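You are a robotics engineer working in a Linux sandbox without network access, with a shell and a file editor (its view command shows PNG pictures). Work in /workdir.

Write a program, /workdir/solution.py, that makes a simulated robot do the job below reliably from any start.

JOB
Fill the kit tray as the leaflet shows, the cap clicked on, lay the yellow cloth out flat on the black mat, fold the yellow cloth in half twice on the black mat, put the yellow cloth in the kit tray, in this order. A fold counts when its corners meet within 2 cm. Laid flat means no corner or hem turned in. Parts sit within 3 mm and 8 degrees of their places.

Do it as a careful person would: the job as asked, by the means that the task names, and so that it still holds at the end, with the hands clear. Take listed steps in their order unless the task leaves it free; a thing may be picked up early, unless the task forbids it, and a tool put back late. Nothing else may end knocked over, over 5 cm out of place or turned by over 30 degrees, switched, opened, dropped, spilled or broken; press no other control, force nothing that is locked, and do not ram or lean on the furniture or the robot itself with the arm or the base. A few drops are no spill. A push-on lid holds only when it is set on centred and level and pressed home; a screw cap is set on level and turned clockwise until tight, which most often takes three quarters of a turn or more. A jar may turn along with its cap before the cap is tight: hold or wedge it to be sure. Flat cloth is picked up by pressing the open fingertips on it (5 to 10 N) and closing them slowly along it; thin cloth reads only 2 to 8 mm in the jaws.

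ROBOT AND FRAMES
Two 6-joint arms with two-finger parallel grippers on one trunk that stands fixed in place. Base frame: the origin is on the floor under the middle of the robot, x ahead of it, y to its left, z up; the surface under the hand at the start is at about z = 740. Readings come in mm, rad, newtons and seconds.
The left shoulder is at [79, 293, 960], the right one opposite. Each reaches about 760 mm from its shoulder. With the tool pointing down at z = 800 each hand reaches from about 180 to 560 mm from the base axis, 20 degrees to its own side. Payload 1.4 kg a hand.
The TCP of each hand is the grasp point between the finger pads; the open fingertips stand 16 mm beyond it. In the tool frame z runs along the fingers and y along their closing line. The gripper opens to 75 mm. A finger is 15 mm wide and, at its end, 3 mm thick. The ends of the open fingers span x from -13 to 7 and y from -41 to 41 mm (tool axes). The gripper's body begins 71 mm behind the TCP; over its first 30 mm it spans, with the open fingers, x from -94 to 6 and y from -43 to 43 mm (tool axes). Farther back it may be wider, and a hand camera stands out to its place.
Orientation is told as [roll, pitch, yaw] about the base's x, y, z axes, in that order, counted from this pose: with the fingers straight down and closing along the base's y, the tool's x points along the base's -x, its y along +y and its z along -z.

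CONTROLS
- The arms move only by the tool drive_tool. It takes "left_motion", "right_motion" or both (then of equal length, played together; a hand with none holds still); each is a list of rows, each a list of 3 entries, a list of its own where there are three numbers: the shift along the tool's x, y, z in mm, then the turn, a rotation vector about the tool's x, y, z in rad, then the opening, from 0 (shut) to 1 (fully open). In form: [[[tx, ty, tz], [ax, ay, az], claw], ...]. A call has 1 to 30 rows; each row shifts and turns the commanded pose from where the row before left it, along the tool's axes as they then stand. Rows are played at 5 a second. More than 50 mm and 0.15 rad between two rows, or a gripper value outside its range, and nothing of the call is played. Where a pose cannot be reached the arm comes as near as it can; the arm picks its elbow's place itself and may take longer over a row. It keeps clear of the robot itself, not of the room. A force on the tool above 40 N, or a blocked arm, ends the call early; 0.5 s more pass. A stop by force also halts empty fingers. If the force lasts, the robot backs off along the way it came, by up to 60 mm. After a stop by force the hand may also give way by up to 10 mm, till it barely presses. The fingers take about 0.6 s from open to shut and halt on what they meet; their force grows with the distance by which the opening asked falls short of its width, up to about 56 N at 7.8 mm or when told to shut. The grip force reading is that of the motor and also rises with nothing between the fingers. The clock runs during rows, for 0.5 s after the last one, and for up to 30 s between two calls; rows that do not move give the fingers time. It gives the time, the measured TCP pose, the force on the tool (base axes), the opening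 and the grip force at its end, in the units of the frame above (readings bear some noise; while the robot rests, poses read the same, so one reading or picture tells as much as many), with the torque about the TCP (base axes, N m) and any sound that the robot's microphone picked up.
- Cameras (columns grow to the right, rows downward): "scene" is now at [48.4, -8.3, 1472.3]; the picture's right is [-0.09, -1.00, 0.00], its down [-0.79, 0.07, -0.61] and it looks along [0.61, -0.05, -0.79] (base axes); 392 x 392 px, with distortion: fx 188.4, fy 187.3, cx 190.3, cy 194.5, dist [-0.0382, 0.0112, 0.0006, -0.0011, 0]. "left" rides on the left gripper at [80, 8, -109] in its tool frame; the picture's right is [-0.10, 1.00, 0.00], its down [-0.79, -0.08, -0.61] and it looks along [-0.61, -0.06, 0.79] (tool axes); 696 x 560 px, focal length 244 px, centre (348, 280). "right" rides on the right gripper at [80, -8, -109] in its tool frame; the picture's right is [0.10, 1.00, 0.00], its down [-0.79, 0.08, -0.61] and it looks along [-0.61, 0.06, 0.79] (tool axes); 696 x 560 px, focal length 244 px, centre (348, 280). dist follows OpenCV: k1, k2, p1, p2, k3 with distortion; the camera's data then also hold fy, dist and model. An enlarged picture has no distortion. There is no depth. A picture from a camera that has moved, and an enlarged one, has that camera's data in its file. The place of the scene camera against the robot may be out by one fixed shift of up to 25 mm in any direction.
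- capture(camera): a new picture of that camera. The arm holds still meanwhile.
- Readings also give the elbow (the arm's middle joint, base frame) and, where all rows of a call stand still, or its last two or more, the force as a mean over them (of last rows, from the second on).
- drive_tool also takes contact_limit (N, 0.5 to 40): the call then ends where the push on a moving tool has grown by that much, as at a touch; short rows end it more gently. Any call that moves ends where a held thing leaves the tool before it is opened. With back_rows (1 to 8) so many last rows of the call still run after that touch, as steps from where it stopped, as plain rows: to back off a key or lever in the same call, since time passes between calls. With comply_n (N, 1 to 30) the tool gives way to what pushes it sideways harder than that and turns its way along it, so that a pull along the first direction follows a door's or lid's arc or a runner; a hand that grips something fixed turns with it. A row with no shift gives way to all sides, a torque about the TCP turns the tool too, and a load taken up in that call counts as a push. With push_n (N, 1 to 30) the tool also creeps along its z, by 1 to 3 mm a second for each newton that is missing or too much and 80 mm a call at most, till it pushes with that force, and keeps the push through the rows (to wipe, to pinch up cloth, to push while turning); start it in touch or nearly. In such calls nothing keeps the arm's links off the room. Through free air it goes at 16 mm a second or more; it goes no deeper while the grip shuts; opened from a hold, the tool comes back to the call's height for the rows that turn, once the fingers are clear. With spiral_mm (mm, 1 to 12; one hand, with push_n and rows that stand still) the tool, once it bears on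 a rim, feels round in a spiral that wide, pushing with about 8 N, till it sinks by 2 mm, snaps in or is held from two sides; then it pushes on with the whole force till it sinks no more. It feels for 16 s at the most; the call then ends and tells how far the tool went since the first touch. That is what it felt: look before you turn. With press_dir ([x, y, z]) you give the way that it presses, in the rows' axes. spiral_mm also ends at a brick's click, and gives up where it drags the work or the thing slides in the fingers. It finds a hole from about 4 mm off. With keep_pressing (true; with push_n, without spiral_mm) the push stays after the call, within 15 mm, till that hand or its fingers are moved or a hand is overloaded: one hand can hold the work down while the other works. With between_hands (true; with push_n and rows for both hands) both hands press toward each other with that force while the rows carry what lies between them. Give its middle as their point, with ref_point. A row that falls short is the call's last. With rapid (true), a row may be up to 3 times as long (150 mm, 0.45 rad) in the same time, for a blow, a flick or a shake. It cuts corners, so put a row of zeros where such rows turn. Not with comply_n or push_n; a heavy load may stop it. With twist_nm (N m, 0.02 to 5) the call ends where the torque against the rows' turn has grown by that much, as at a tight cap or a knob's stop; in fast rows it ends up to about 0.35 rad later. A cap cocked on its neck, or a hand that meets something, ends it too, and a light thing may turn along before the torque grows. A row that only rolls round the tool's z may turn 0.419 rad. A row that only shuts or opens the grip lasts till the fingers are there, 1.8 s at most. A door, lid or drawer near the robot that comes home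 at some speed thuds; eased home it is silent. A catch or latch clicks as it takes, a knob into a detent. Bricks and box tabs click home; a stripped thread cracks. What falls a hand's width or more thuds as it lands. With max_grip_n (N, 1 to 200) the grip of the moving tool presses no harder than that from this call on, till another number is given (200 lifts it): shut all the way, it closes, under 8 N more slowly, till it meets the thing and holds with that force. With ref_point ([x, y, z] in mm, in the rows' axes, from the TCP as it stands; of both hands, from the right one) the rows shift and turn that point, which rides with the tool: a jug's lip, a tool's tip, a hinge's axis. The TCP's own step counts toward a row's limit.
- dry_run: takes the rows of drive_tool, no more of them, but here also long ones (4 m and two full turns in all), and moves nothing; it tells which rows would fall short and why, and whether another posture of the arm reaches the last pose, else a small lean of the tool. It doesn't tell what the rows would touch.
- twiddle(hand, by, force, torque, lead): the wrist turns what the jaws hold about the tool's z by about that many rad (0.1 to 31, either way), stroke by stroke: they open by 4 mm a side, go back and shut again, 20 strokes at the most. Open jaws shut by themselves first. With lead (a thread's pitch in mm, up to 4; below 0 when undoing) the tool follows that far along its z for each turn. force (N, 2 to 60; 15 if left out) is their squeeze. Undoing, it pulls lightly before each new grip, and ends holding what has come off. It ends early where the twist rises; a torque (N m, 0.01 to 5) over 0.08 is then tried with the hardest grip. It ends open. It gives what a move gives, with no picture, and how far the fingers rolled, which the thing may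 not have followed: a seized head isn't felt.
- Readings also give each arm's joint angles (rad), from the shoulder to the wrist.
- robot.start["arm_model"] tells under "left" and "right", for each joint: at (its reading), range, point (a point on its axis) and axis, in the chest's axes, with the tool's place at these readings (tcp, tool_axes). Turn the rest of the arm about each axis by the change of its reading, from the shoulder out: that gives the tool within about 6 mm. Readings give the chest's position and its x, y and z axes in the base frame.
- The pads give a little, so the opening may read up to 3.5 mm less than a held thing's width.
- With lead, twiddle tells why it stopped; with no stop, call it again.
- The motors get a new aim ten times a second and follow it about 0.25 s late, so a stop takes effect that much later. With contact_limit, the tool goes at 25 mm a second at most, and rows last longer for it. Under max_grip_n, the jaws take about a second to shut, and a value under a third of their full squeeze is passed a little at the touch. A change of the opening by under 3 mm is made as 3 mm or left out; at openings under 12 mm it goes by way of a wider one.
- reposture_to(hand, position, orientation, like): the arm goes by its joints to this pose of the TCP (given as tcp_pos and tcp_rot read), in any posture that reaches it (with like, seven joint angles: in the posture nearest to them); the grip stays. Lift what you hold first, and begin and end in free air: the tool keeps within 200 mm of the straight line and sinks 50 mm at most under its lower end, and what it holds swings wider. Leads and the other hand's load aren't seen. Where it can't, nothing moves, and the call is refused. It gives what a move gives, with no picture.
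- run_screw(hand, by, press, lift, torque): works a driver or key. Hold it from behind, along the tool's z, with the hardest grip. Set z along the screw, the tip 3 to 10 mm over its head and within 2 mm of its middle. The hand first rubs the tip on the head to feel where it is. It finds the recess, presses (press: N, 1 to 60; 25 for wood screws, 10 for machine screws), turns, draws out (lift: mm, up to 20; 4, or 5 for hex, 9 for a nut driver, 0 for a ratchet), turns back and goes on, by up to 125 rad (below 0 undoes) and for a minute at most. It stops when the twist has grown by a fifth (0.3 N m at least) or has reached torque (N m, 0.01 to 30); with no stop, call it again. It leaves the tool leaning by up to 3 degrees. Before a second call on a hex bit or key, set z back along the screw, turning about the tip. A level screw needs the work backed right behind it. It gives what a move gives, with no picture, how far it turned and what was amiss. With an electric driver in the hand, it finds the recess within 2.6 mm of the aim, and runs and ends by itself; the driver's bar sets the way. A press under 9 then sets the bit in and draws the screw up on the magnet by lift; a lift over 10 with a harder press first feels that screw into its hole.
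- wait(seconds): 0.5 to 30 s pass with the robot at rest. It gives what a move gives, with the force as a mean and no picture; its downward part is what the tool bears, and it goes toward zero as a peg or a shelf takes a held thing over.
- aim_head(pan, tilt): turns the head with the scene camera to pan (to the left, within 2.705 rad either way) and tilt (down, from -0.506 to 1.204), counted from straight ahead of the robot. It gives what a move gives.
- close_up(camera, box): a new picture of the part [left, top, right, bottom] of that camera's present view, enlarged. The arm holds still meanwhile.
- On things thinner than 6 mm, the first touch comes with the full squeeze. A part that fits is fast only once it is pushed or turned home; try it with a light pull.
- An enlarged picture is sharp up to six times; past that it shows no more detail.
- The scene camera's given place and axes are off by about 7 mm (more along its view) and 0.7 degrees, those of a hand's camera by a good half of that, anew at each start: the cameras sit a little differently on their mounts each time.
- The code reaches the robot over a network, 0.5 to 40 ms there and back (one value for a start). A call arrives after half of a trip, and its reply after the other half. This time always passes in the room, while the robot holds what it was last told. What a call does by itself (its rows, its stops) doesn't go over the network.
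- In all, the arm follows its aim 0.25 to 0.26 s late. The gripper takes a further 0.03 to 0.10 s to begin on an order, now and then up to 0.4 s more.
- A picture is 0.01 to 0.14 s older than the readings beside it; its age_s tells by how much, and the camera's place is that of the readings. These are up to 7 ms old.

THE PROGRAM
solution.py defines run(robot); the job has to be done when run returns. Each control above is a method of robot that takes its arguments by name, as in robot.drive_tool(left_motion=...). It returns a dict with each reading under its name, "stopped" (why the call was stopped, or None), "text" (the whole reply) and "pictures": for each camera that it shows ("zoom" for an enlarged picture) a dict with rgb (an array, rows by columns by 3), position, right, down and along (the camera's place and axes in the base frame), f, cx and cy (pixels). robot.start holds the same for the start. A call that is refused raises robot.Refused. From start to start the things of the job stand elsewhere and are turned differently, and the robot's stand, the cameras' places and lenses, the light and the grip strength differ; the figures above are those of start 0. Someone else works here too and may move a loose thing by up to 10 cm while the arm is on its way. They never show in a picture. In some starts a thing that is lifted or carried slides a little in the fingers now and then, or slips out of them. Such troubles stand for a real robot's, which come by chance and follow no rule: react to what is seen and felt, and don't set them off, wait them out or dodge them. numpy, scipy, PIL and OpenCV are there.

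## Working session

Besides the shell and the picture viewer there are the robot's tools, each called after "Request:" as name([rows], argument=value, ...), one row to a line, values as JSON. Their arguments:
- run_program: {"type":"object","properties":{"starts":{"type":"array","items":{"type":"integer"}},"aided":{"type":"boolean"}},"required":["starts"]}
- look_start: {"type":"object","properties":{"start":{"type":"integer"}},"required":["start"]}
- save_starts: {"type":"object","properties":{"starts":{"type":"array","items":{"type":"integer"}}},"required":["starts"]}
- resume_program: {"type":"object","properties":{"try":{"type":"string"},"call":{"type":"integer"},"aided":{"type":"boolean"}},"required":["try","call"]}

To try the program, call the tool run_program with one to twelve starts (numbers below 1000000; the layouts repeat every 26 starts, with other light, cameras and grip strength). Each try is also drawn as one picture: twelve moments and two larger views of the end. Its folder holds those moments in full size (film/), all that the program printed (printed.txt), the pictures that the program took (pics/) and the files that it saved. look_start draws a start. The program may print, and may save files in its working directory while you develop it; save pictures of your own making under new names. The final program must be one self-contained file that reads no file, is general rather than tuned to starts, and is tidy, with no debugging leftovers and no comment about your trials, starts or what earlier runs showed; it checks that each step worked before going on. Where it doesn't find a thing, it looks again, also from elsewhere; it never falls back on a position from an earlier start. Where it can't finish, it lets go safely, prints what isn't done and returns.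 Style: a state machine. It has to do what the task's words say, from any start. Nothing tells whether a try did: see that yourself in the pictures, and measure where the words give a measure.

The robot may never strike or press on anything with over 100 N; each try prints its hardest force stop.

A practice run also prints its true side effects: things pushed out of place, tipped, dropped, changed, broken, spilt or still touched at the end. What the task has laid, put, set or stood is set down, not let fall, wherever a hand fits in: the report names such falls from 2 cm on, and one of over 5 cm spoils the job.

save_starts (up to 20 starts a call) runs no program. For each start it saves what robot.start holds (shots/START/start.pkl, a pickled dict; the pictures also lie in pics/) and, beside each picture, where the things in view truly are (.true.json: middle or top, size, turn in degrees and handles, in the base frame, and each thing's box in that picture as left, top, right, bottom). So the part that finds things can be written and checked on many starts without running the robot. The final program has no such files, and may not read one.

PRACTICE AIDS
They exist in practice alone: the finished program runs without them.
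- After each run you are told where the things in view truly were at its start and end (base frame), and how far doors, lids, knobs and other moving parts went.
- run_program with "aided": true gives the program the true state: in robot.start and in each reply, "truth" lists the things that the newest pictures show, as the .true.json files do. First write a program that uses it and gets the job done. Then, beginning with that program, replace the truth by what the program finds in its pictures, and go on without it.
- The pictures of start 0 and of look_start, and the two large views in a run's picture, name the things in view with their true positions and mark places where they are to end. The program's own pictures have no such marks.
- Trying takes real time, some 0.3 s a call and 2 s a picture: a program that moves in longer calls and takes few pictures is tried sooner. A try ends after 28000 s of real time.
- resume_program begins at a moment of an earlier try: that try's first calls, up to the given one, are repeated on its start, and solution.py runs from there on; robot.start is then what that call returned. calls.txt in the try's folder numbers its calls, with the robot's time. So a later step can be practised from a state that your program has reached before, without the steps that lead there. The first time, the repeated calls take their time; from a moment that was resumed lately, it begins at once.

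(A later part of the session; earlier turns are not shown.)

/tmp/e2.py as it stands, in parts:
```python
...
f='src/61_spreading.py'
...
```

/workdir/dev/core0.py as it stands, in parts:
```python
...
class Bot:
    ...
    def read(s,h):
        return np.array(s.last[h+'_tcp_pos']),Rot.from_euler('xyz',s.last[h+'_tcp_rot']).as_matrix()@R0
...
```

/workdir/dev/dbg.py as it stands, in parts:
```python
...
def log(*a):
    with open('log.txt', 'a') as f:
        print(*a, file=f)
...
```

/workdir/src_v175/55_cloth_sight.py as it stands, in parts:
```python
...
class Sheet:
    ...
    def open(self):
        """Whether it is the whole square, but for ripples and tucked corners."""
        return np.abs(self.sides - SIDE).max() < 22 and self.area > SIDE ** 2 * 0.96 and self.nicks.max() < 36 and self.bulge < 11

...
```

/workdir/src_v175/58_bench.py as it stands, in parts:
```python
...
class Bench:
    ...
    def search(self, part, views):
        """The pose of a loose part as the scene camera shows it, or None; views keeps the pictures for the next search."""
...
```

```bash
cd /workdir && grep -n -A9 "spray insert" runs/175_start180/log.txt | cut -c1-150; grep -c . runs/175_start180/calls.txt; ls runs/175_start174/pics | tail -8; grep -n "cap" runs/175_start174/log.txt | sed -n 1,16p | cut -c1-150; sed -n '/^class Part/,$p' src/40_tray.py
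```

```text
30:spray insert right tilt 0.6 [ 636. -135.  744.]
31-   sight spray [1.7 3.7 0.2]
32-   gap 29.7 miss [4.5 3.2 2. ]
33-   in hand [ 2.1 -0.  11.3] [  0.  -11.1  -0. ] [np.float64(0.19), np.float64(0.73)]
34-   hole [-0.6 -2.5] 1.8 0.49
35-TROUBLE the right hand cannot reach [ 646. -132.  835.]
36-STATE survey 207.6 12 205
37-   peeked spray None
38-   peeked spray None
39-   peeked spray None
551
370_zoom.json
370_zoom.png
371_zoom.json
371_zoom.png
375_zoom.json
375_zoom.png
376_right.json
376_right.png
12:cap set_down right tilt 0.4 [332. -30. 740.]
13:   sight cap [ 0.8 -0.6  0. ]
15:TROUBLE the cap was not picked up
42:cap insert right tilt 0.5 [588. -99. 810.]
43:   sight cap None
44:TROUBLE the cap was not picked up
49:cap insert right tilt 0.6 [588. -99. 810.]
50:   sight cap None
51:TROUBLE the cap was not picked up
55:cap insert right tilt 0.5 [588. -99. 810.]
56:   sight cap None
57:TROUBLE the cap was not picked up
61:cap insert right tilt 0.5 [588. -99. 810.]
62:   sight cap None
63:TROUBLE the cap was not picked up
67:cap insert right tilt 0.5 [588. -99. 810.]
class Part:
    """A round part. Its pose is the middle of its foot and its axis; bands are the heights that have its colour."""

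    LIKELY = 0.5

    def __init__(self, name, radius, height, colour, bands):
        self.name, self.radius, self.height, self.colour, self.bands = name, radius, height, colour, bands

    def tone(self, view):
        return self.colour(view.balanced)

    def surface(self, eye, foot, axis, heights, shares, out=0.0):
        """Points on the side that faces the eye, and the normals there; a share of 1 or -1 is on its outline."""
        foot, axis = foot[..., None, :], axis[..., None, :]
        towards_eye = eye - foot - axis * np.sum((eye - foot) * axis, -1, keepdims=True)
        angle = np.arccos(np.minimum(self.radius / norm(towards_eye), 1))[..., None] * shares[:, None]
        normals = np.cos(angle) * unit(towards_eye) + np.sin(angle) * np.cross(axis, unit(towards_eye))
        return foot + axis * heights[:, None] + normals * (self.radius + out), normals

    def contour(self, eye, foot, axis):
        """Points round the coloured bands, with tangents and outward directions."""
        pieces = []
        for low, high in self.bands:
            points, normals = self.surface(eye, foot, axis, *grid(np.arange(low + 2, high - 1, 2.0), [-1, 1]))
            pieces.append((points, 0 * points + axis, normals))
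            for height, sense in ((low, -1), (high, 1))[:1 + (low == 0)]:
                points, normals = self.surface(eye, foot, axis, *grid([height], np.linspace(-0.75, 0.75, 12)))
                pieces.append((points, np.cross(axis, normals), 0 * points + axis * sense))
        return [np.vstack(values) for values in zip(*pieces)]

    def hull(self, foot, axis):
        across = np.linalg.svd(axis[None])[2][1:]
        return np.vstack([foot + axis * height + box_corners([self.radius + 2] * 2) @ across for height in (-1, self.height + 1)])

    def balls(self, foot, axis):
        heights = np.linspace(self.radius - 4, self.height - self.radius + 4, 4)
        return np.c_[foot + axis * heights[:, None], np.full(4, self.radius + 2)]

    def obstacle(self, foot, axis):
        middle, length = foot + axis * self.height / 2, self.height / 2 * norm(axis[:2])
        top = max(foot[2], foot[2] + axis[2] * self.height) + self.radius * norm(axis[:2])
        return Frame(middle[:2], heading(axis)), np.array([max(length, self.radius), self.radius]), top - TABLE_Z

    def scores(self, view, feet, axes):
        """How well the picture shows the part at each of these poses, from 0 to 1."""
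        low, high = self.bands[0]
        probes = [(grid(np.r_[np.concatenate([np.linspace(a + 3, b - 3, 4) for a, b in self.bands])], [-0.45, 0, 0.45]), 0, 1),
                  (grid(np.linspace(low + 5, high - 5, 3), [-1, 1]), 5, -0.6), (grid([low - 7, high + 7], [-0.3, 0.3]), 0, -0.6)]
        image, total = np.clip(self.tone(view) * 2.5 - 0.6, 0, 1).astype(np.float32), 0
        for (heights, shares), out, weight in probes:
            pixels = view.project(self.surface(view.position, feet, axes, heights, shares, out)[0])
            total = total + weight * (sample(image, pixels) * view.sees(pixels)).mean(-1)
        return total

    def guesses(self, view):
        """Poses, standing and lying, that put the first band on the pixels of the part's colour."""
        pixels = np.argwhere((self.tone(view) > 0.5) & (view.hidden == 0))[:, ::-1]
        pixels, middle = pixels[::len(pixels) // 1500 + 1], np.mean(self.bands[0])
        standing = view.on_table(pixels, middle)
        standing = at(standing + unit(standing - view.position[:2]) * self.radius)
        axes = at(towards(np.arange(24) * np.pi / 12), -TABLE_Z)
        lying = at(view.on_table(pixels[::2], self.radius), self.radius)[:, None] - axes * middle
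        return (np.vstack([standing, lying.reshape(-1, 3)]),
                np.vstack([0 * standing + UP, np.broadcast_to(axes, lying.shape).reshape(-1, 3)]))

    def fit(self, view, pose, sigma, reach):
        """The pose to which the part's contour leads; pose(x) gives the foot and the axis. Also the share that fits."""
        x, share = fit_contour(view, -self.tone(view), lambda x: self.contour(view.position, *pose(x)), sigma, reach, self.is_edge)
        return pose(x), share

    @staticmethod
    def is_edge(inner, outer):
        return (inner < -0.35) & (outer > 0.7 * inner)

    def find(self, view, allowed):
        """The part's pose on the bench, where allowed(xy) is true, or None."""
        feet, axes = self.guesses(view)
        feet, axes = feet[allowed(feet[:, :2])], axes[allowed(feet[:, :2])]
        if len(feet) == 0:
            return None
        scores = self.scores(view, feet, axes) - 0.05 * (axes[:, 2] < 0.5)
        fits = []
        for choice in (axes[:, 2] > 0.5, axes[:, 2] < 0.5):
            best = np.argmax(np.where(choice, scores, -1))
            if choice[best] and scores[best] > max(self.LIKELY, scores.max() - 0.2):
                foot, axis = feet[best], axes[best]
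                pose, share = self.fit(view, lambda x: (foot + x[:3], rot_z(x[3]) @ axis), [6, 6, 0.5, 0.2], 5)
                fits.append((share + 0.1 * axis[2], pose))
        share, pose = max(fits, key=lambda fit: fit[0], default=(0, None))
        return pose if share > 0.28 else None


class WhitePart(Part):
    """A plain white cylinder, known by its outline alone."""

    LIKELY = 0.78

    def __init__(self, name, radius, height):
        super().__init__(name, radius, height, None, None)

    def tone(self, view):
        """Brightness, and how much redder than the greenish bench."""
        gray, rgb = (cv2.GaussianBlur(image, (0, 0), max(0.5, view.f / size)) for image, size in ((view.gray, 700), (view.rgb, 500)))
        return np.dstack([np.log(gray + 5), 5 * (rgb[..., 0] - rgb[..., 1]) / (gray + 40)])

    def outline(self, eye, feet, axes, count):
        """Points and outward directions round the end that faces the eye, along the sides and round the far end."""
        near = np.sum((eye - feet) * axes, -1)[..., None, None] > self.height / 2
        sides, normals = self.surface(eye, feet, axes, np.zeros(3), np.array([0.0, 1.0, -1.0]))
        front, axes = normals[..., :1, :], axes[..., None, :]
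        angles = np.r_[np.linspace(-np.pi, np.pi, 2 * count, endpoint=False), np.linspace(-1, 1, count // 2)][:, None]
        rings = np.cos(angles) * front + np.sin(angles) * np.cross(axes, front)
        heights = self.height * np.where(np.arange(len(angles))[:, None] < 2 * count, near, ~near)
        steps = np.repeat(np.linspace(3, self.height - 3, count // 2), 2)[:, None]
        pick = [1, 2] * (count // 2)
        points = [feet[..., None, :] + axes * heights + rings * (self.radius - 0.2), sides[..., pick, :] + axes * steps]
        return np.concatenate(points, -2), np.concatenate([rings, normals[..., pick, :]], -2)

    def contour(self, eye, foot, axis):
        points, outward = self.outline(eye, foot, axis, 16)
        return points, np.where(np.arange(len(points))[:, None] < 40, np.cross(axis, outward), axis), outward

    @staticmethod
    def is_edge(inner, outer):
        return unit(outer - inner) * (norm(outer - inner) > 0.03)[..., None]

    def guesses(self, view):
        light = (view.gray > 0.5 * np.percentile(view.gray, 90)) & (np.ptp(view.balanced, axis=-1) < 0.3 * view.gray)
        pixels = np.argwhere(light & (view.hidden == 0))[:, ::-1]
        tops = at(np.unique(np.rint(view.on_table(pixels, self.height) / 1.5), axis=0) * 1.5, self.height)
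        inner, outer = (sample(self.tone(view), view.project(tops[:, None] + at(towards(np.arange(10) * np.pi / 5) * radius, -TABLE_Z)))
                        for radius in (self.radius - 2.5, self.radius + 2.5))
        disc = np.clip(norm(inner - outer) / 0.05, 0, 1).mean(1) - 3 * norm(inner.std(1))
        feet = at(tops[np.argsort(-disc)[:1500]])
        return feet, 0 * feet + UP

    def scores(self, view, feet, axes):
        points, outward = self.outline(view.position, feet, axes, 8)
        pixels = [view.project(points + outward * step) for step in (-2.0, 2.0)]
        inner, outer = (sample(self.tone(view), values) for values in pixels)
        edges = np.clip(norm(np.maximum(inner - outer, [0.5, 0] * (outer - inner))) / 0.06, 0, 1) * view.sees(pixels[0])
        return edges.mean(1) - 2 * norm(inner[:, :16].std(1))


SPRAY = Part("spray", 16.0, 87.0, blueness, [(0.0, 27.5), (55.7, 63.0)])
TUBE = Part("tube", 13.0, 66.0, greenness, [(0.0, 55.5)])
BRUSH = Part("brush", 10.2, 72.0, redness, [(0.0, 42.7)])
CAP = WhitePart("cap", 12.4, 26.0)
PARTS = (SPRAY, CAP, BRUSH, TUBE)            # in the leaflet's order
CAP_SEAT, COLLAR = 66.5, 75.5               # heights on the spray: of the cap's rim when it is on, and of the collar's top
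```

View /workdir/runs/175_start180/film.png

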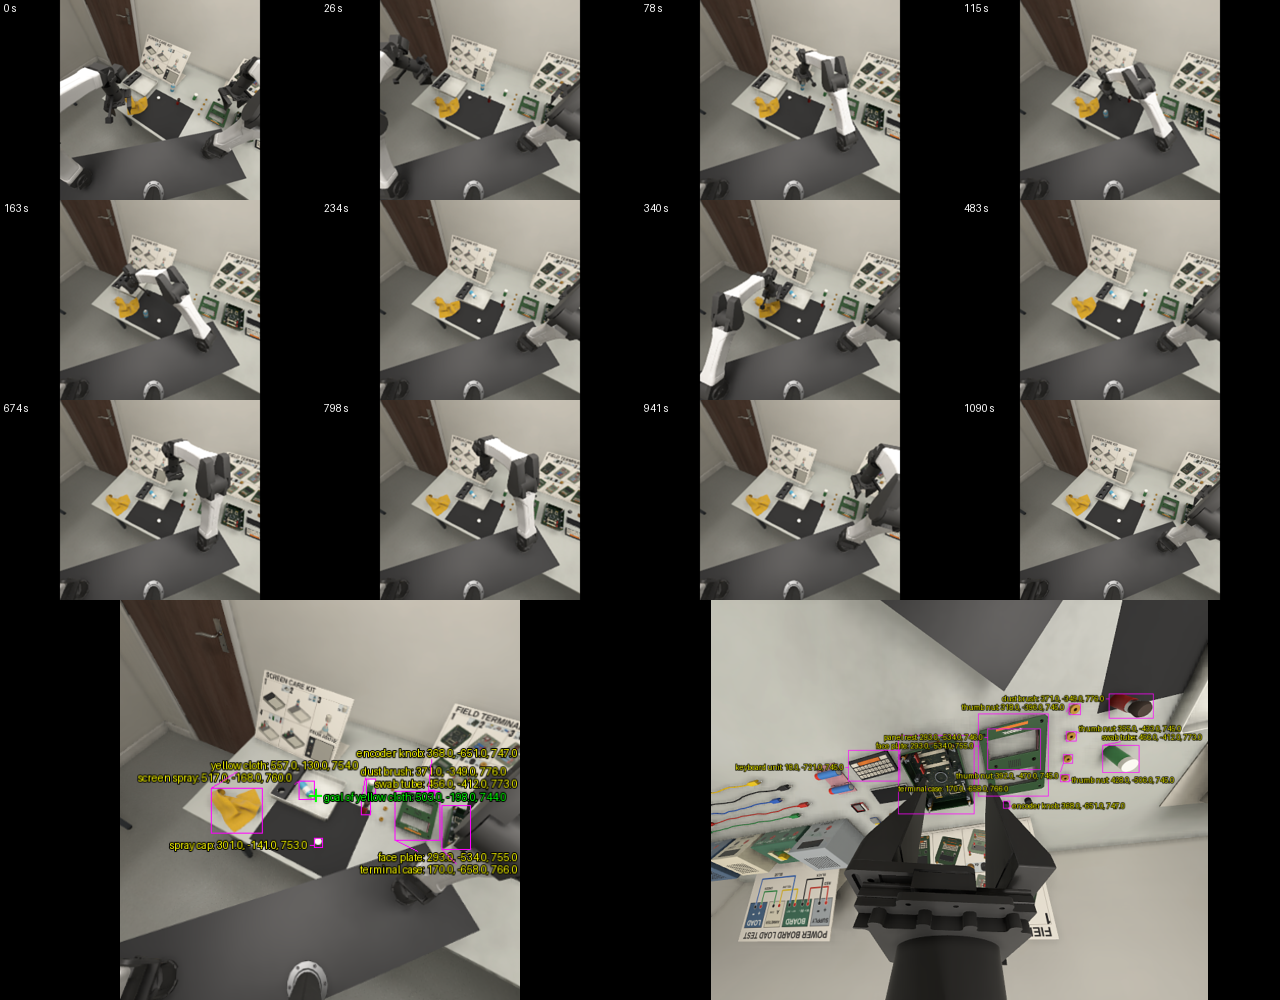

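```bash
cd /workdir && awk '$2>150 && $2<210 || $3>150 && $3<210' runs/175_start180/calls.txt | head -3 | cut -c1-200; grep -n "" runs/175_start180/spy.txt | awk -F: '$1>0' | sed -n '1,3p' | cut -c1-250; python3 - <<'EOF'
import re
L=open('/workdir/runs/175_start180/spy.txt').read().split('\n')
print(len(L))
EOF
grep -n "class Spy" -A22 dev/dbg.py | cut -c1-220; sed -n '/def joint_path/,/def park/p' src/30_rig.py
```

```text
119 151.5 s drive_tool
120 154.3 s drive_tool
121 154.4 s close_up
1:1 0.8 reposture_to {'hand': 'left', 'position': [314.6998728125873, 105.7000099836653, 966.3999596385341], 'orientation': [-0.0060006082504035635, 0.004998512525615562, -0.004999467122663748], 'like': [0.5736357217771415, 0.3253075759029244, 0.0, 1
2:2 1.5 reposture_to {'hand': 'right', 'position': [240.30013667393655, -486.9000459842776, 963.8000744713015], 'orientation': [-0.013998980402596943, 0.003001094314389441, -0.004000494040132048], 'like': [-0.6882070964038465, 0.07174642634733099, 0.
3:3 5.6 drive_tool {'left_motion': 17, 'right_motion': 17}   [[147.1, 503.2, 1007.5], 75.0, [2.8, 3.9, 2.4], [151.9, -501.8, 1008.0], 75.0, [0.7, -0.3, -1.3]]
552
27:class Spy:
28-    """logs every call with whatever its reply says beyond the readings"""
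29-    def __init__(s, robot): s._r = robot; s.start = robot.start; s.Refused = robot.Refused; s.n = 0; s.truth = None
30-    def __getattr__(s, name):
31-        fn = getattr(s._r, name)
32-        def call(**kw):
33-            rep = fn(**kw); s.n += 1
34-            keys = ('clock', 'left_', 'right_', 'chest', 'head pan', 'truth')
35-            txt = ' | '.join(l for l in rep.get('text', '').split('\n') if l.strip() and not l.startswith(keys))
36-            a = {k: (len(v) if k.endswith('motion') else v) for k, v in kw.items() if k != 'press_dir'}
37-            with open('spy.txt', 'a') as f:
38-                print(s.n, rep.get('clock'), name, a, rep.get('stopped') or '', ' | '.join(t for t in txt.split(' | ') if 'joints allow' not in t)[:600] if name not in ('capture', 'close_up') else '', [rep.get(h + k) 
39-            return rep
40-        return call
41-def guard(fn):
42-    def run(robot):
43-        import traceback
44-        try: fn(robot)
45-        except Exception: log('CRASH', traceback.format_exc()[-700:])
46-    return run
    def joint_path(arm, poses):
        path = []
        for pose in poses:
            q = arm.reach(pose, -0.02)
            if q is None:
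                raise Trouble(f"the {arm.name} hand cannot reach {np.round(pose[0])}")
            path.append(q)
        return path

    def move(self, goals, step=20.0, claws=None, **options):
        """Move hands in straight lines through their lists of poses, in step with each other."""
        poses = {arm: [] for arm in goals}
        starts = {arm: arm.goal for arm in goals}
        for ends in zip(*goals.values()):
            twists = {arm: twist_between(starts[arm], end) for arm, end in zip(goals, ends)}
            count = max(max(norm(t[:3]) / step, norm(t[3:]) / min(0.105, step / 150)) for t in twists.values())
            count = max(int(np.ceil(count)), 1)
            for arm, end in zip(goals, ends):
                poses[arm] += [shifted(starts[arm], twists[arm] * (i + 1) / count) for i in range(count)]
                starts[arm] = end
        return self.play({arm: self.joint_path(arm, poses[arm]) for arm in goals}, claws, **options)

    def line(self, arm, *poses, step=20.0, claw=None, **options):
        return self.move({arm: poses}, step, None if claw is None else {arm: claw}, **options)

    def shift(self, arm, offset, **options):
        position, axes = arm.goal
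        return self.line(arm, (position + offset, axes), **options)

    def grip(self, claws, rows=4, **options):
        return self.play({arm: [arm.aim] * rows for arm in claws}, claws, **options)

    def settle(self, *arms, within=2.0):
        """Lead the joints on until friction no longer keeps the hands off their aims."""
        for _ in range(4):
            off = [arm for arm in arms if norm(arm.pose[0] - arm.goal[0]) > within]
            for arm in off:
                arm.lead = arm.lead + np.clip(arm.aim - arm.q, -0.02, 0.02)
            if not off or not self.play({arm: [arm.aim] for arm in off}):
                return

    def swing_path(self, arm, start, end, step):
        """A path by the joints that sinks no lower than the line between its ends."""
        heights = [arm.true_chain(q)[0][2] for q in (start, end)]
        for count in itertools.count(1):
            path = [start + (end - start) * i / count for i in range(count + 1)]
            poses = [arm.chain(q)[:2] for q in path]
            twists = np.array([twist_between(a, b) for a, b in zip(poses, poses[1:])])
            if norm(twists[:, :3]).max() < step and norm(twists[:, 3:]).max() < 0.105:
                break
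        for i in range(1, count):
            position, axes = arm.true_chain(path[i])[:2]
            lack = heights[0] + (heights[1] - heights[0]) * i / count - position[2]
            raised = arm.reach((position + UP * lack, axes), -0.02) if lack > 0 else None
            path[i] = path[i] if raised is None else raised
        return path[1:]

    @staticmethod
    def raised(arm, q, rise):
        """Joint readings with the hand higher by rise, and drawn in as far as that takes."""
        position, axes = arm.true_chain(q)[:2]
        inward = np.r_[unit(arm.base - position[:2]), 0]
        lifted = (arm.reach((position + UP * rise + inward * pull, axes), 0.0) for pull in np.arange(0, 2 * rise, 15))
        return next((found for found in lifted if found is not None), q)

    def lift(self, arm, rise):
        """Raise a hand straight up, as long as it reaches that."""
        return self.play({arm: [self.raised(arm, arm.aim, height) for height in np.linspace(0, rise, int(rise / 6) + 2)[1:]]})

    def route(self, arm, end, step, gap):
        """A path by the joints on which the hand and its load keep clear of what stands about."""
        best = (-np.inf, None)
        for first, last in sorted(itertools.product((0, 50, 100, 160), repeat=2), key=sum):
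            stops = [arm.aim, self.raised(arm, arm.aim, first), self.raised(arm, end, last), end]
            path = [q for a, b in zip(stops, stops[1:]) if a is not b for q in self.swing_path(arm, a, b, step)] or [end]
            dense = np.linspace([arm.aim] + path[:-1], path, 4).swapaxes(0, 1).reshape(-1, 6)
            positions, axes = map(np.array, zip(*(arm.true_chain(q)[:2] for q in dense)))
            gaps = self.clearance(positions, axes, gap=gap, load=arm.load)
            from_ends = [gaps[i] - 4 + 0.15 * norm(positions - positions[i]) for i in (0, -1)]
            spare = (gaps - np.minimum(np.min(from_ends, 0), 22)).min()
            if spare > best[0]:
                best = (spare, path)
            if spare >= 0:
                break
        return best[1]

    def in_turns(self, left, right):
        """The two arms' paths, with pauses where they would come too near each other; None if there is no way."""
        balls = [[arm.balls(*arm.true_chain(q)[:2]) for q in path] for arm, path in zip(self.arms, (left, right))]
        gaps = np.array([[ball_gap(a, b) for b in balls[1]] for a in balls[0]])
        least = min(20.0, gaps[0, 0] - 3, gaps[-1, -1] - 3)
        ways = {(0, 0): []}
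        for i, j in zip(*np.nonzero(gaps >= least)):
            before = [ways[cell] for cell in ((i - 1, j), (i, j - 1), (i - 1, j - 1)) if cell in ways]
            if before:
                ways[i, j] = min(before, key=len) + [(i, j)]
        way = ways.get((len(left) - 1, len(right) - 1))
        return way and {self.left: [left[i] for i, _ in way], self.right: [right[j] for _, j in way]}

    def swing(self, goals, step=34.0, claws=None):
        """Take hands through free air to joint readings."""
        self.sync(*goals)
        gaps = {arm: max(arm.gap, (claws or {}).get(arm, 0) * FULL_GAP) for arm in goals}
        paths = self.in_turns(*[[arm.aim] + (self.route(arm, goals[arm], step, gaps[arm]) if arm in goals else [])
                                for arm in self.arms])
        if paths is None:
            raise Trouble("the arms are in each other's way")
        if not self.play({arm: paths[arm] for arm in goals}, claws):
            raise Trouble("an arm was stopped on its way: " + str(self.reply["stopped"]))
        for arm in goals:
            lag = np.clip(arm.aim - arm.q, -0.01, 0.01) * arm.lead / arm.friction
            arm.friction = np.clip(arm.friction + 0.15 * lag * arm.in_step, 0.001, 0.03)

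    def park(self, *arms):
```

```bash
cd /workdir && python3 - <<'EOF'
import cv2,glob,numpy as np
fs=sorted(glob.glob('runs/175_start174/pics/*.png'))[-12:]
print([f.split('/')[-1] for f in fs])
fs=[fs[-1],fs[-2],fs[-3],fs[-4]]
cv2.imwrite('view/a.png',np.hstack([cv2.resize(cv2.imread(f),(420,380)) for f in fs]))
EOF
```

```text
['360_zoom.png', '361_right.png', '364_zoom.png', '365_zoom.png', '366_zoom.png', '367_zoom.png', '368_zoom.png', '369_zoom.png', '370_zoom.png', '371_zoom.png', '375_zoom.png', '376_right.png']
```

View /workdir/view/a.png

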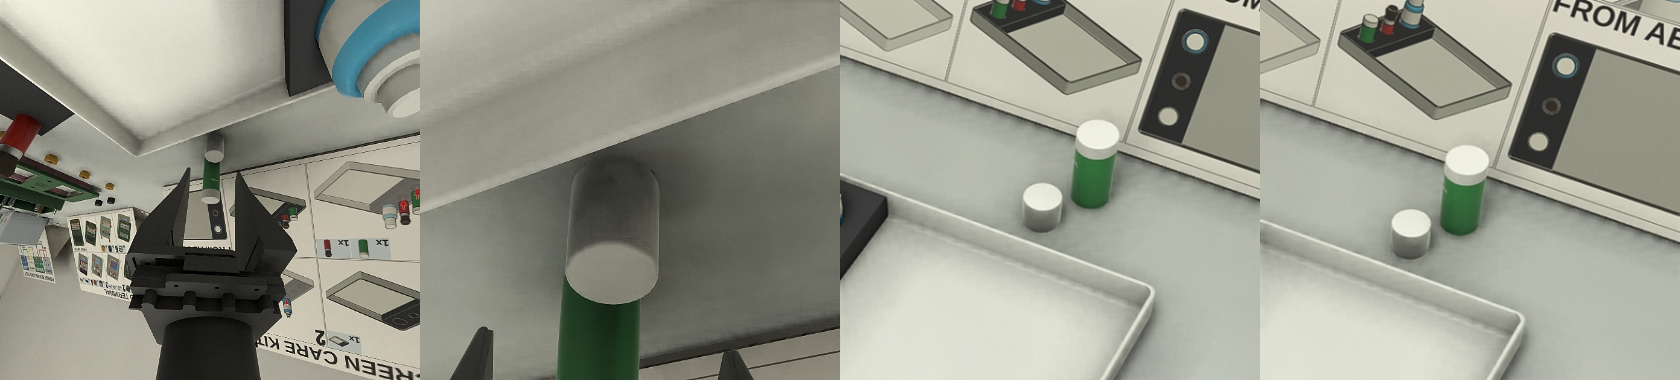

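```bash
cd /workdir && python3 - <<'EOF'
import glob,re,ast
for f in sorted(glob.glob('runs/17[4-5]*/log.txt')):
    L=open(f).read().split('\n')
    for i,l in enumerate(L):
        if l.startswith('   halve'):
            pre=[x for x in L[:i] if x.startswith('#')][-1]; tr=[x for x in L[:i] if x.startswith('  truth')][-1]
            print(f[5:17], l.strip(), '|', pre[pre.index('sides'):])
            out=[]
            for x in L[i+1:i+9]:
                if 'flaps' in x or 'hang' in x or 'laid' in x: out.append(re.sub(r'\s+',' ',x.strip().replace('true flaps','T').replace('flaps','').replace('.0','')))
            print('     ',' | '.join(out)[:420])
EOF
```

```text
174_start112 halve [ 101. -126.] [ 1.   -0.02] right turn 0.0 | sides [253. 255. 252. 248.] diag [357. 356.] nicks [4.9 1.1 0.5 0.3] bulge 5.4
       left [114.5 102. ] gap 2.2 lead -1 | T [[-13, 111], [-18, -106]] |  right [110. 114.5] gap 2.2 lead 1 | T [[-22, 113], [-23, -108]] | hang [[[-20, 16, -108], [-21, 16, -112]], [[14, -8, -122], [13, 5, -118]]] tip z 140 | laid near [-7, -3, 6] [-10, -4, 5] far [-5, 13, 3] [-5, 14, 1] tip [19, -107, 16] max 256
174_start131 halve [ 61. 147.] [1.   0.02] left turn 0.0 | sides [249. 253. 252. 253.] diag [359. 353.] nicks [0.4 0.6 4.9 0.7] bulge 3.1
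       left [113. 109.5] gap 2.2 lead -1 | T [[-28, 109], [-12, -112]] |  right [104.5 110. ] gap 2.4 lead 1 | T [[-21, 104], [-12, -110]] | hang [[[-10, -12, -111], [-21, -1, -112]], [[14, -1, -109], [10, 19, -107]]] tip z 132 | laid near [0, -5, 1] [-8, 0, 3] far [-7, 7, 2] [-1, 3, 1] tip [17, -108, 17] max 257
174_start131 halve [ 44. 145.] [ 1.   -0.01] left turn 0.0 | sides [250. 255. 255. 252.] diag [359. 357.] nicks [0.3 0.3 1.5 2.3] bulge 4.0
       left [110.5 90. ] gap 2.5 lead -1 | T [[-13, 110], [-22, -90]] |  right [97.5 93. ] gap 2.9 lead 1 | T [[-17, 95], [-26, -86]] | hang [[[-23, 5, -93], [-17, 8, -109]], [[19, -7, -99], [12, -6, -97]]] tip z 135 | laid near [4, 3, 2] [-1, -11, 1] far [4, -12, 3] [10, -13, 6] tip [19, -108, 18] max 261
174_start133 halve [135.  99.] [0.83 0.56] right turn -0.2 | sides [253. 248. 246. 255.] diag [352. 357.] nicks [2.  0.4 1.  4.9] bulge 5.5
       left [101. 100.5] gap 2.5 lead -1 | T [[-29, 93], [-27, -107]] |  right [109.5 115. ] gap 2.5 lead 1 | T [[-18, 107], [-18, -110]] | hang [[[-18, -12, -109], [-21, 3, -105]], [[22, -26, -105], [23, 7, -96]]] tip z 134 | laid near [1, 2, 2] [4, -2, 1] far [8, -8, 1] [9, -11, 5] tip [21, -107, 16] max 258
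174_start137 halve [ 101. -126.] [ 1.   -0.02] right turn 0.0 | sides [258. 254. 253. 253.] diag [361. 358.] nicks [0.7 1.1 0.1 0.5] bulge 3.6
       left [115.5 110.5] gap 2.3 lead -1 | T [[-17, 114], [-19, -105]] |  right [109. 112.] gap 2.3 lead 1 | T [[-18, 114], [-19, -105]] | hang [[[-13, 6, -113], [-6, 13, -113]], [[-3, -23, -97], [5, 28, -99]]] tip z 138 | laid near [-4, -6, 2] [-12, -9, 1] far [-6, 5, 1] [-3, 9, 3] tip [17, -107, 17] max 260
174_start140 halve [ 102. -126.] [ 1.   -0.01] right turn 0.0 | sides [255. 253. 253. 257.] diag [360. 360.] nicks [0.8 0.2 0.3 0.9] bulge 2.1
       left [113.5 116. ] gap 2.2 lead -1 | T [[-20, 111], [-16, -113]] |  right [115. 112.5] gap 2.2 lead 1 | T [[-19, 111], [-20, -109]] | hang [[[-20, 7, -113], [-20, 13, -109]], [[5, -2, -118], [13, 5, -109]]] tip z 129 | laid near [-2, 1, 3] [-6, -3, 1] far [-4, 10, 1] [2, 9, 1] tip [17, -108, 16] max 258
174_start147 halve [ 77. 114.] [0.98 0.2 ] left turn 0.2 | sides [248. 254. 256. 256.] diag [358. 358.] nicks [0.7 0.2 0.9 1.4] bulge 3.0
       left [110.5 111.5] gap 2.3 lead -1 | T [[-18, 111], [-15, -109]] |  right [112. 110.5] gap 2.3 lead 1 | T [[-17, 112], [-18, -107]] | hang [[[-13, -5, -110], [-18, 5, -114]], [[12, -1, -108], [15, 12, -90]]] tip z 136 | laid near [-5, 3, 3] [-4, -5, 1] far [-3, 6, 2] [-2, 5, 1] tip [16, -109, 17] max 252
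174_start150 halve [125. -93.] [0.93 0.37] right turn 0.4 | sides [247. 254. 257. 253.] diag [354. 360.] nicks [1.  1.5 2.  0.6] bulge 5.0
       left [114.5 96.5] gap 2.2 lead -1 | T [[-15, 112], [-19, -109]] |  right [109. 114.] gap 2.6 lead 1 | T [[-13, 108], [-21, -113]] | hang [[[-14, 28, -83], [-27, 32, -81]], [[-6, -21, -107], [-10, -6, -107]]] tip z 135 | laid near [1, 3, 1] [-4, 7, 3] far [-2, 8, 1] [2, 5, 1] tip [16, -107, 16] max 256
175_start158 halve [ 61. 147.] [1.   0.01] left turn 0.0 | sides [252. 250. 249. 255.] diag [355. 357.] nicks [0.2 3.6 0.2 1.5] bulge 3.2
       left [110.5 107.5] gap 2.2 lead -1 | T [[-20, 110], [-14, -111]] |  right [109.5 114. ] gap 2.2 lead 1 | T [[-18, 108], [-15, -112]] | hang [[[-11, -19, -111], [-23, 12, -112]], [[10, 3, -114], [10, 4, -112]]] tip z 136 | laid near [2, 1, 1] [-1, 5, 6] far [1, 3, 1] [4, -2, 1] tip [18, -108, 18] max 255
175_start160 halve [ 57. 149.] [1.   0.05] left turn 0.0 | sides [255. 248. 250. 255.] diag [354. 359.] nicks [0.4 2.1 1.7 0.9] bulge 4.9
       left [113. 109.5] gap 2.3 lead -1 | T [[-9, 113], [-20, -105]] |  right [110.5 93. ] gap 2.5 lead 1 | T [[-15, 104], [-30, -87]] | hang [[[-16, 10, -107], [-11, 11, -112]], [[22, 6, -100], [1, 13, -105]]] tip z 126 | laid near [-4, 0, 3] [6, 8, 2] far [-5, 2, 12] [12, -10, 7] tip [18, -105, 17] max 266
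175_start161 halve [135. 101.] [0.82 0.57] right turn -0.2 | sides [254. 255. 250. 251.] diag [360. 353.] nicks [0.2 0.4 0.2 0.2] bulge 3.4
       left [111.5 113.5] gap 2.3 lead -1 | T [[-4, 112], [-19, -110]] |  right [107. 87.5] gap 2.8 lead 1 | T [[-27, 106], [-40, -75]] | hang [[[-39, -3, -81], [-23, 7, -107]], [[-3, 12, -114], [16, 14, -111]]] tip z 139 | laid near [-5, -5, 2] [-20, -27, 1] far [-14, 7, 3] [3, 0, 2] tip [18, -107, 16] max 274
175_start171 halve [ 126. -110.] [0.98 0.2 ] right turn 0.2 | sides [255. 254. 249. 251.] diag [359. 354.] nicks [0.1 0.8 0.1 0.7] bulge 3.7
       left [115.5 79.5] gap 2.2 lead -1 | T [[-20, 112], [-16, -111]] |  right [109. 117.5] gap 2.2 lead 1 | T [[-20, 109], [-16, -111]] | hang [[[-18, 1, -115], [-11, 3, -114]], [[15, 3, -110], [20, 5, -113]]] tip z 140 | laid near [2, 3, 2] [-6, -1, 1] far [-2, 3, 4] [2, 7, 6] tip [18, -109, 17] max 257
175_start172 halve [135.  98.] [0.83 0.56] right turn -0.2 | sides [249. 251. 256. 254.] diag [357. 357.] nicks [0.9 1.  1.4 2. ] bulge 4.1
       left [111. 114.] gap 2.5 lead -1 | T [[-14, 108], [-16, -114]] |  right [113. 112.5] gap 2.3 lead 1 | T [[-18, 109], [-23, -111]] | hang [[[-18, -2, -112], [-29, 2, -110]], [[12, -5, -114], [4, 6, -112]]] tip z 135 | laid near [3, -3, 1] [-6, 4, 3] far [-2, 2, 2] [6, -7, 1] tip [17, -108, 17] max 262
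175_start175 halve [135.  99.] [0.85 0.53] right turn -0.2 | sides [256. 252. 253. 252.] diag [359. 357.] nicks [0.3 2.  1.7 0.1] bulge 2.9
       left [107. 98.] gap 1.8 lead -1 | T [[-18, 101], [-25, -88]] |  right [110. 108.] gap 2.3 lead 1 | T [[-13, 109], [-16, -110]] | hang [[[-14, -11, -110], [-18, -3, -107]], [[-2, 23, -100], [7, 30, -92]]] tip z 137 | laid near [-1, -1, 1] [-6, 3, 2] far [-3, -4, 1] [5, -9, 3] tip [18, -108, 16] max 262
175_start178 halve [ 102. -125.] [ 1. -0.] right turn 0.0 | sides [250. 255. 254. 254.] diag [355. 361.] nicks [0.2 0.1 0.1 1.1] bulge 2.6
       left [110.5 116. ] gap 2.4 lead -1 | T [[-16, 110], [-22, -110]] |  right [109.5 113.5] gap 2.4 lead 1 | T [[-15, 112], [-20, -111]] | hang [[[-4, -5, -111], [-6, -3, -114]], [[-8, 17, -106], [9, 40, -89]]] tip z 140 | laid near [-6, 0, 5] [-5, -3, 3] far [-3, 9, 4] [0, 8, 1] tip [17, -108, 18] max 256
175_start179 halve [  62. -105.] [ 1.   -0.01] right turn 0.0 | sides [253. 253. 254. 254.] diag [358. 359.] nicks [4.4 0.  0.6 0.3] bulge 3.5
       left [106. 107.] gap 2.2 lead -1 | T [[-17, 103], [-21, -108]] |  right [110. 111.5] gap 2.2 lead 1 | T [[-19, 111], [-21, -110]] | hang [[[-21, 22, -104], [-30, 23, -99]], [[7, -4, -118], [5, 0, -102]]] tip z 133 | laid near [-14, -6, 3] [-13, -8, 1] far [-12, 7, 3] [-7, 12, 1] tip [17, -106, 16] max 257
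175_start181 halve [135. 102.] [0.82 0.58] right turn -0.2 | sides [255. 250. 248. 252.] diag [357. 355.] nicks [0.5 1.2 2.5 0.3] bulge 2.7
       left [112. 86.] gap 2.1 lead -1 | T [[-10, 106], [-27, -80]] |  right [110.5 100. ] gap 2.6 lead 1 | T [[-10, 107], [-29, -93]] | hang [[[-8, -10, -118], [-33, -9, -83]], [[27, -39, -89], [2, -12, -110]]] tip z 136 | laid near [9, 3, 1] [-19, -27, 2] far [-24, 6, 1] [13, -16, 1] tip [17, -105, 20] max 282
```

```bash
cd /workdir && python3 - <<'EOF'
import cv2,glob,numpy as np
def g(r,h): return sorted(glob.glob(f'runs/{r}/f*_flaps_{h}.png'))[0]
fs=[g('175_start161','right'),g('175_start181','left'),g('175_start160','right'),g('175_start171','left'),g('174_start150','left'),g('175_start178','right')]
ims=[cv2.resize(cv2.imread(f),(560,450)) for f in fs]
cv2.imwrite('view/a.png',np.vstack([np.hstack(ims[:3]),np.hstack(ims[3:])]))
EOF
```

```text
(no output)
```

View /workdir/view/a.png

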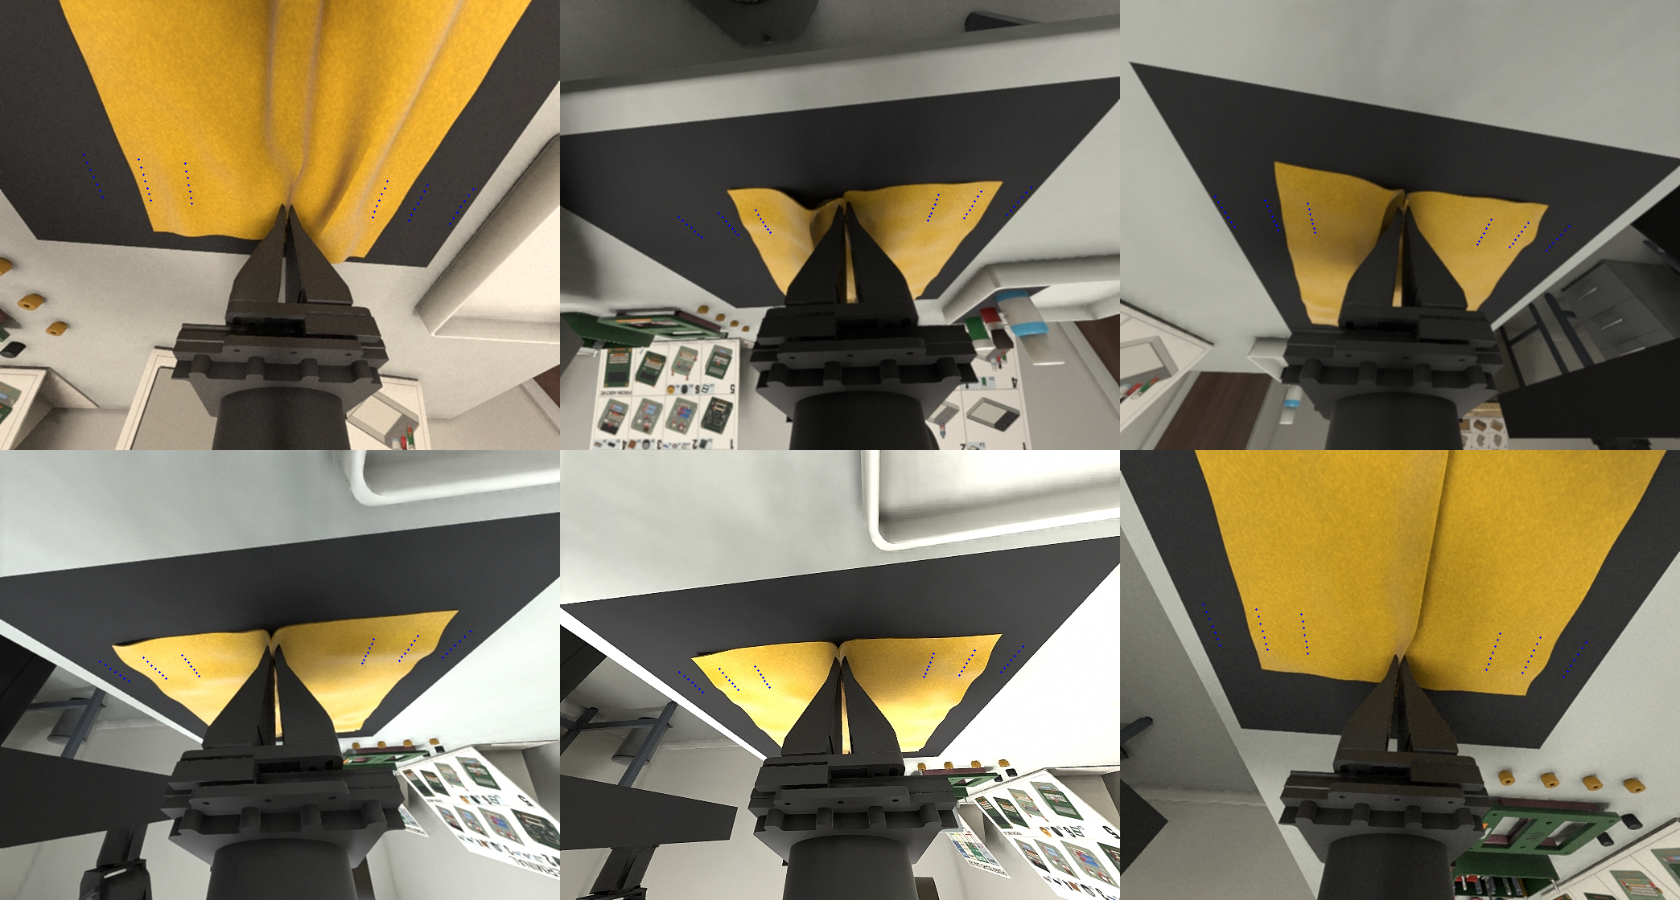

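```bash
cd /workdir && python3 - <<'EOF'
import re,ast,glob,numpy as np
for r in ['175_start181','175_start161','175_start160','175_start175','175_start178','175_start172','175_start158']:
    L=open(f'runs/{r}/spy.txt').read().split('\n')
    # the pinch before the two hand pictures
    idx=[i for i in range(len(L)-4) if "capture {'camera': 'left'}" in L[i] and "capture {'camera': 'scene'}" in L[i+1] and "capture {'camera': 'right'}" in L[i+2]]
    i=idx[0]; print(r)
    for l in L[i-5:i]:
        v=ast.literal_eval(l[l.rindex('[['):]); a=re.search(r"\{.*?\}",l)[0]
        print('   ',l.split()[0],a[:48].ljust(48),v[0],v[1],v[2],'|',v[3],v[4],v[5])
EOF
```

```text
175_start181Traceback (most recent call last):
  File "<stdin>", line 9, in <module>
IndexError: list index out of range
```

```bash
cd /workdir && python3 - <<'EOF'
import re,ast,glob,numpy as np
for r in ['175_start181','175_start161','175_start160','175_start178','175_start172']:
    L=open(f'runs/{r}/spy.txt').read().split('\n')
    idx=[i for i in range(len(L)-4) if "'camera': 'left'" in L[i] and any("'camera': 'right'" in x for x in L[i+1:i+4])]
    i=idx[-1] if r!='175_start161' else idx[0]; print(r, len(idx))
    for l in L[i-4:i]:
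        try: v=ast.literal_eval(l[l.rindex('[['):]); a=re.search(r"\{.*?\}",l)[0]
        except Exception: print(l[:100]); continue
        print('   ',l.split()[0],a[:24].ljust(24),v[0],v[1],v[2],'|',v[3],v[4],v[5])
EOF
```

```text
175_start181 2
    509 {'left_motion': 3, 'righ [299.6, -30.1, 762.7] 55.6 [-0.7, 1.2, 3.5] | [463.5, -166.6, 758.3] 56.4 [-2.2, 1.2, 4.7]
    510 {'left_motion': 3, 'righ [299.1, -29.7, 761.8] 55.6 [0.7, -1.5, 9.9] | [463.4, -166.6, 757.0] 56.4 [2.5, 0.4, 9.1]
    511 {'left_motion': 8, 'righ [299.4, -31.1, 761.9] 6.5 [-1.1, 1.1, 10.1] | [460.9, -165.5, 756.9] 2.6 [-0.9, -0.9, 9.1]
    512 {'left_motion': 2, 'righ [301.6, -32.8, 766.6] 2.1 [-0.4, -0.5, -1.9] | [460.4, -165.8, 761.8] 2.6 [-2.3, -0.3, -1.4]
175_start161 2
23 None capture {'camera': 'left'}   []Traceback (most recent call last):
  File "<stdin>", line 9, in <module>
IndexError: list index out of range
```

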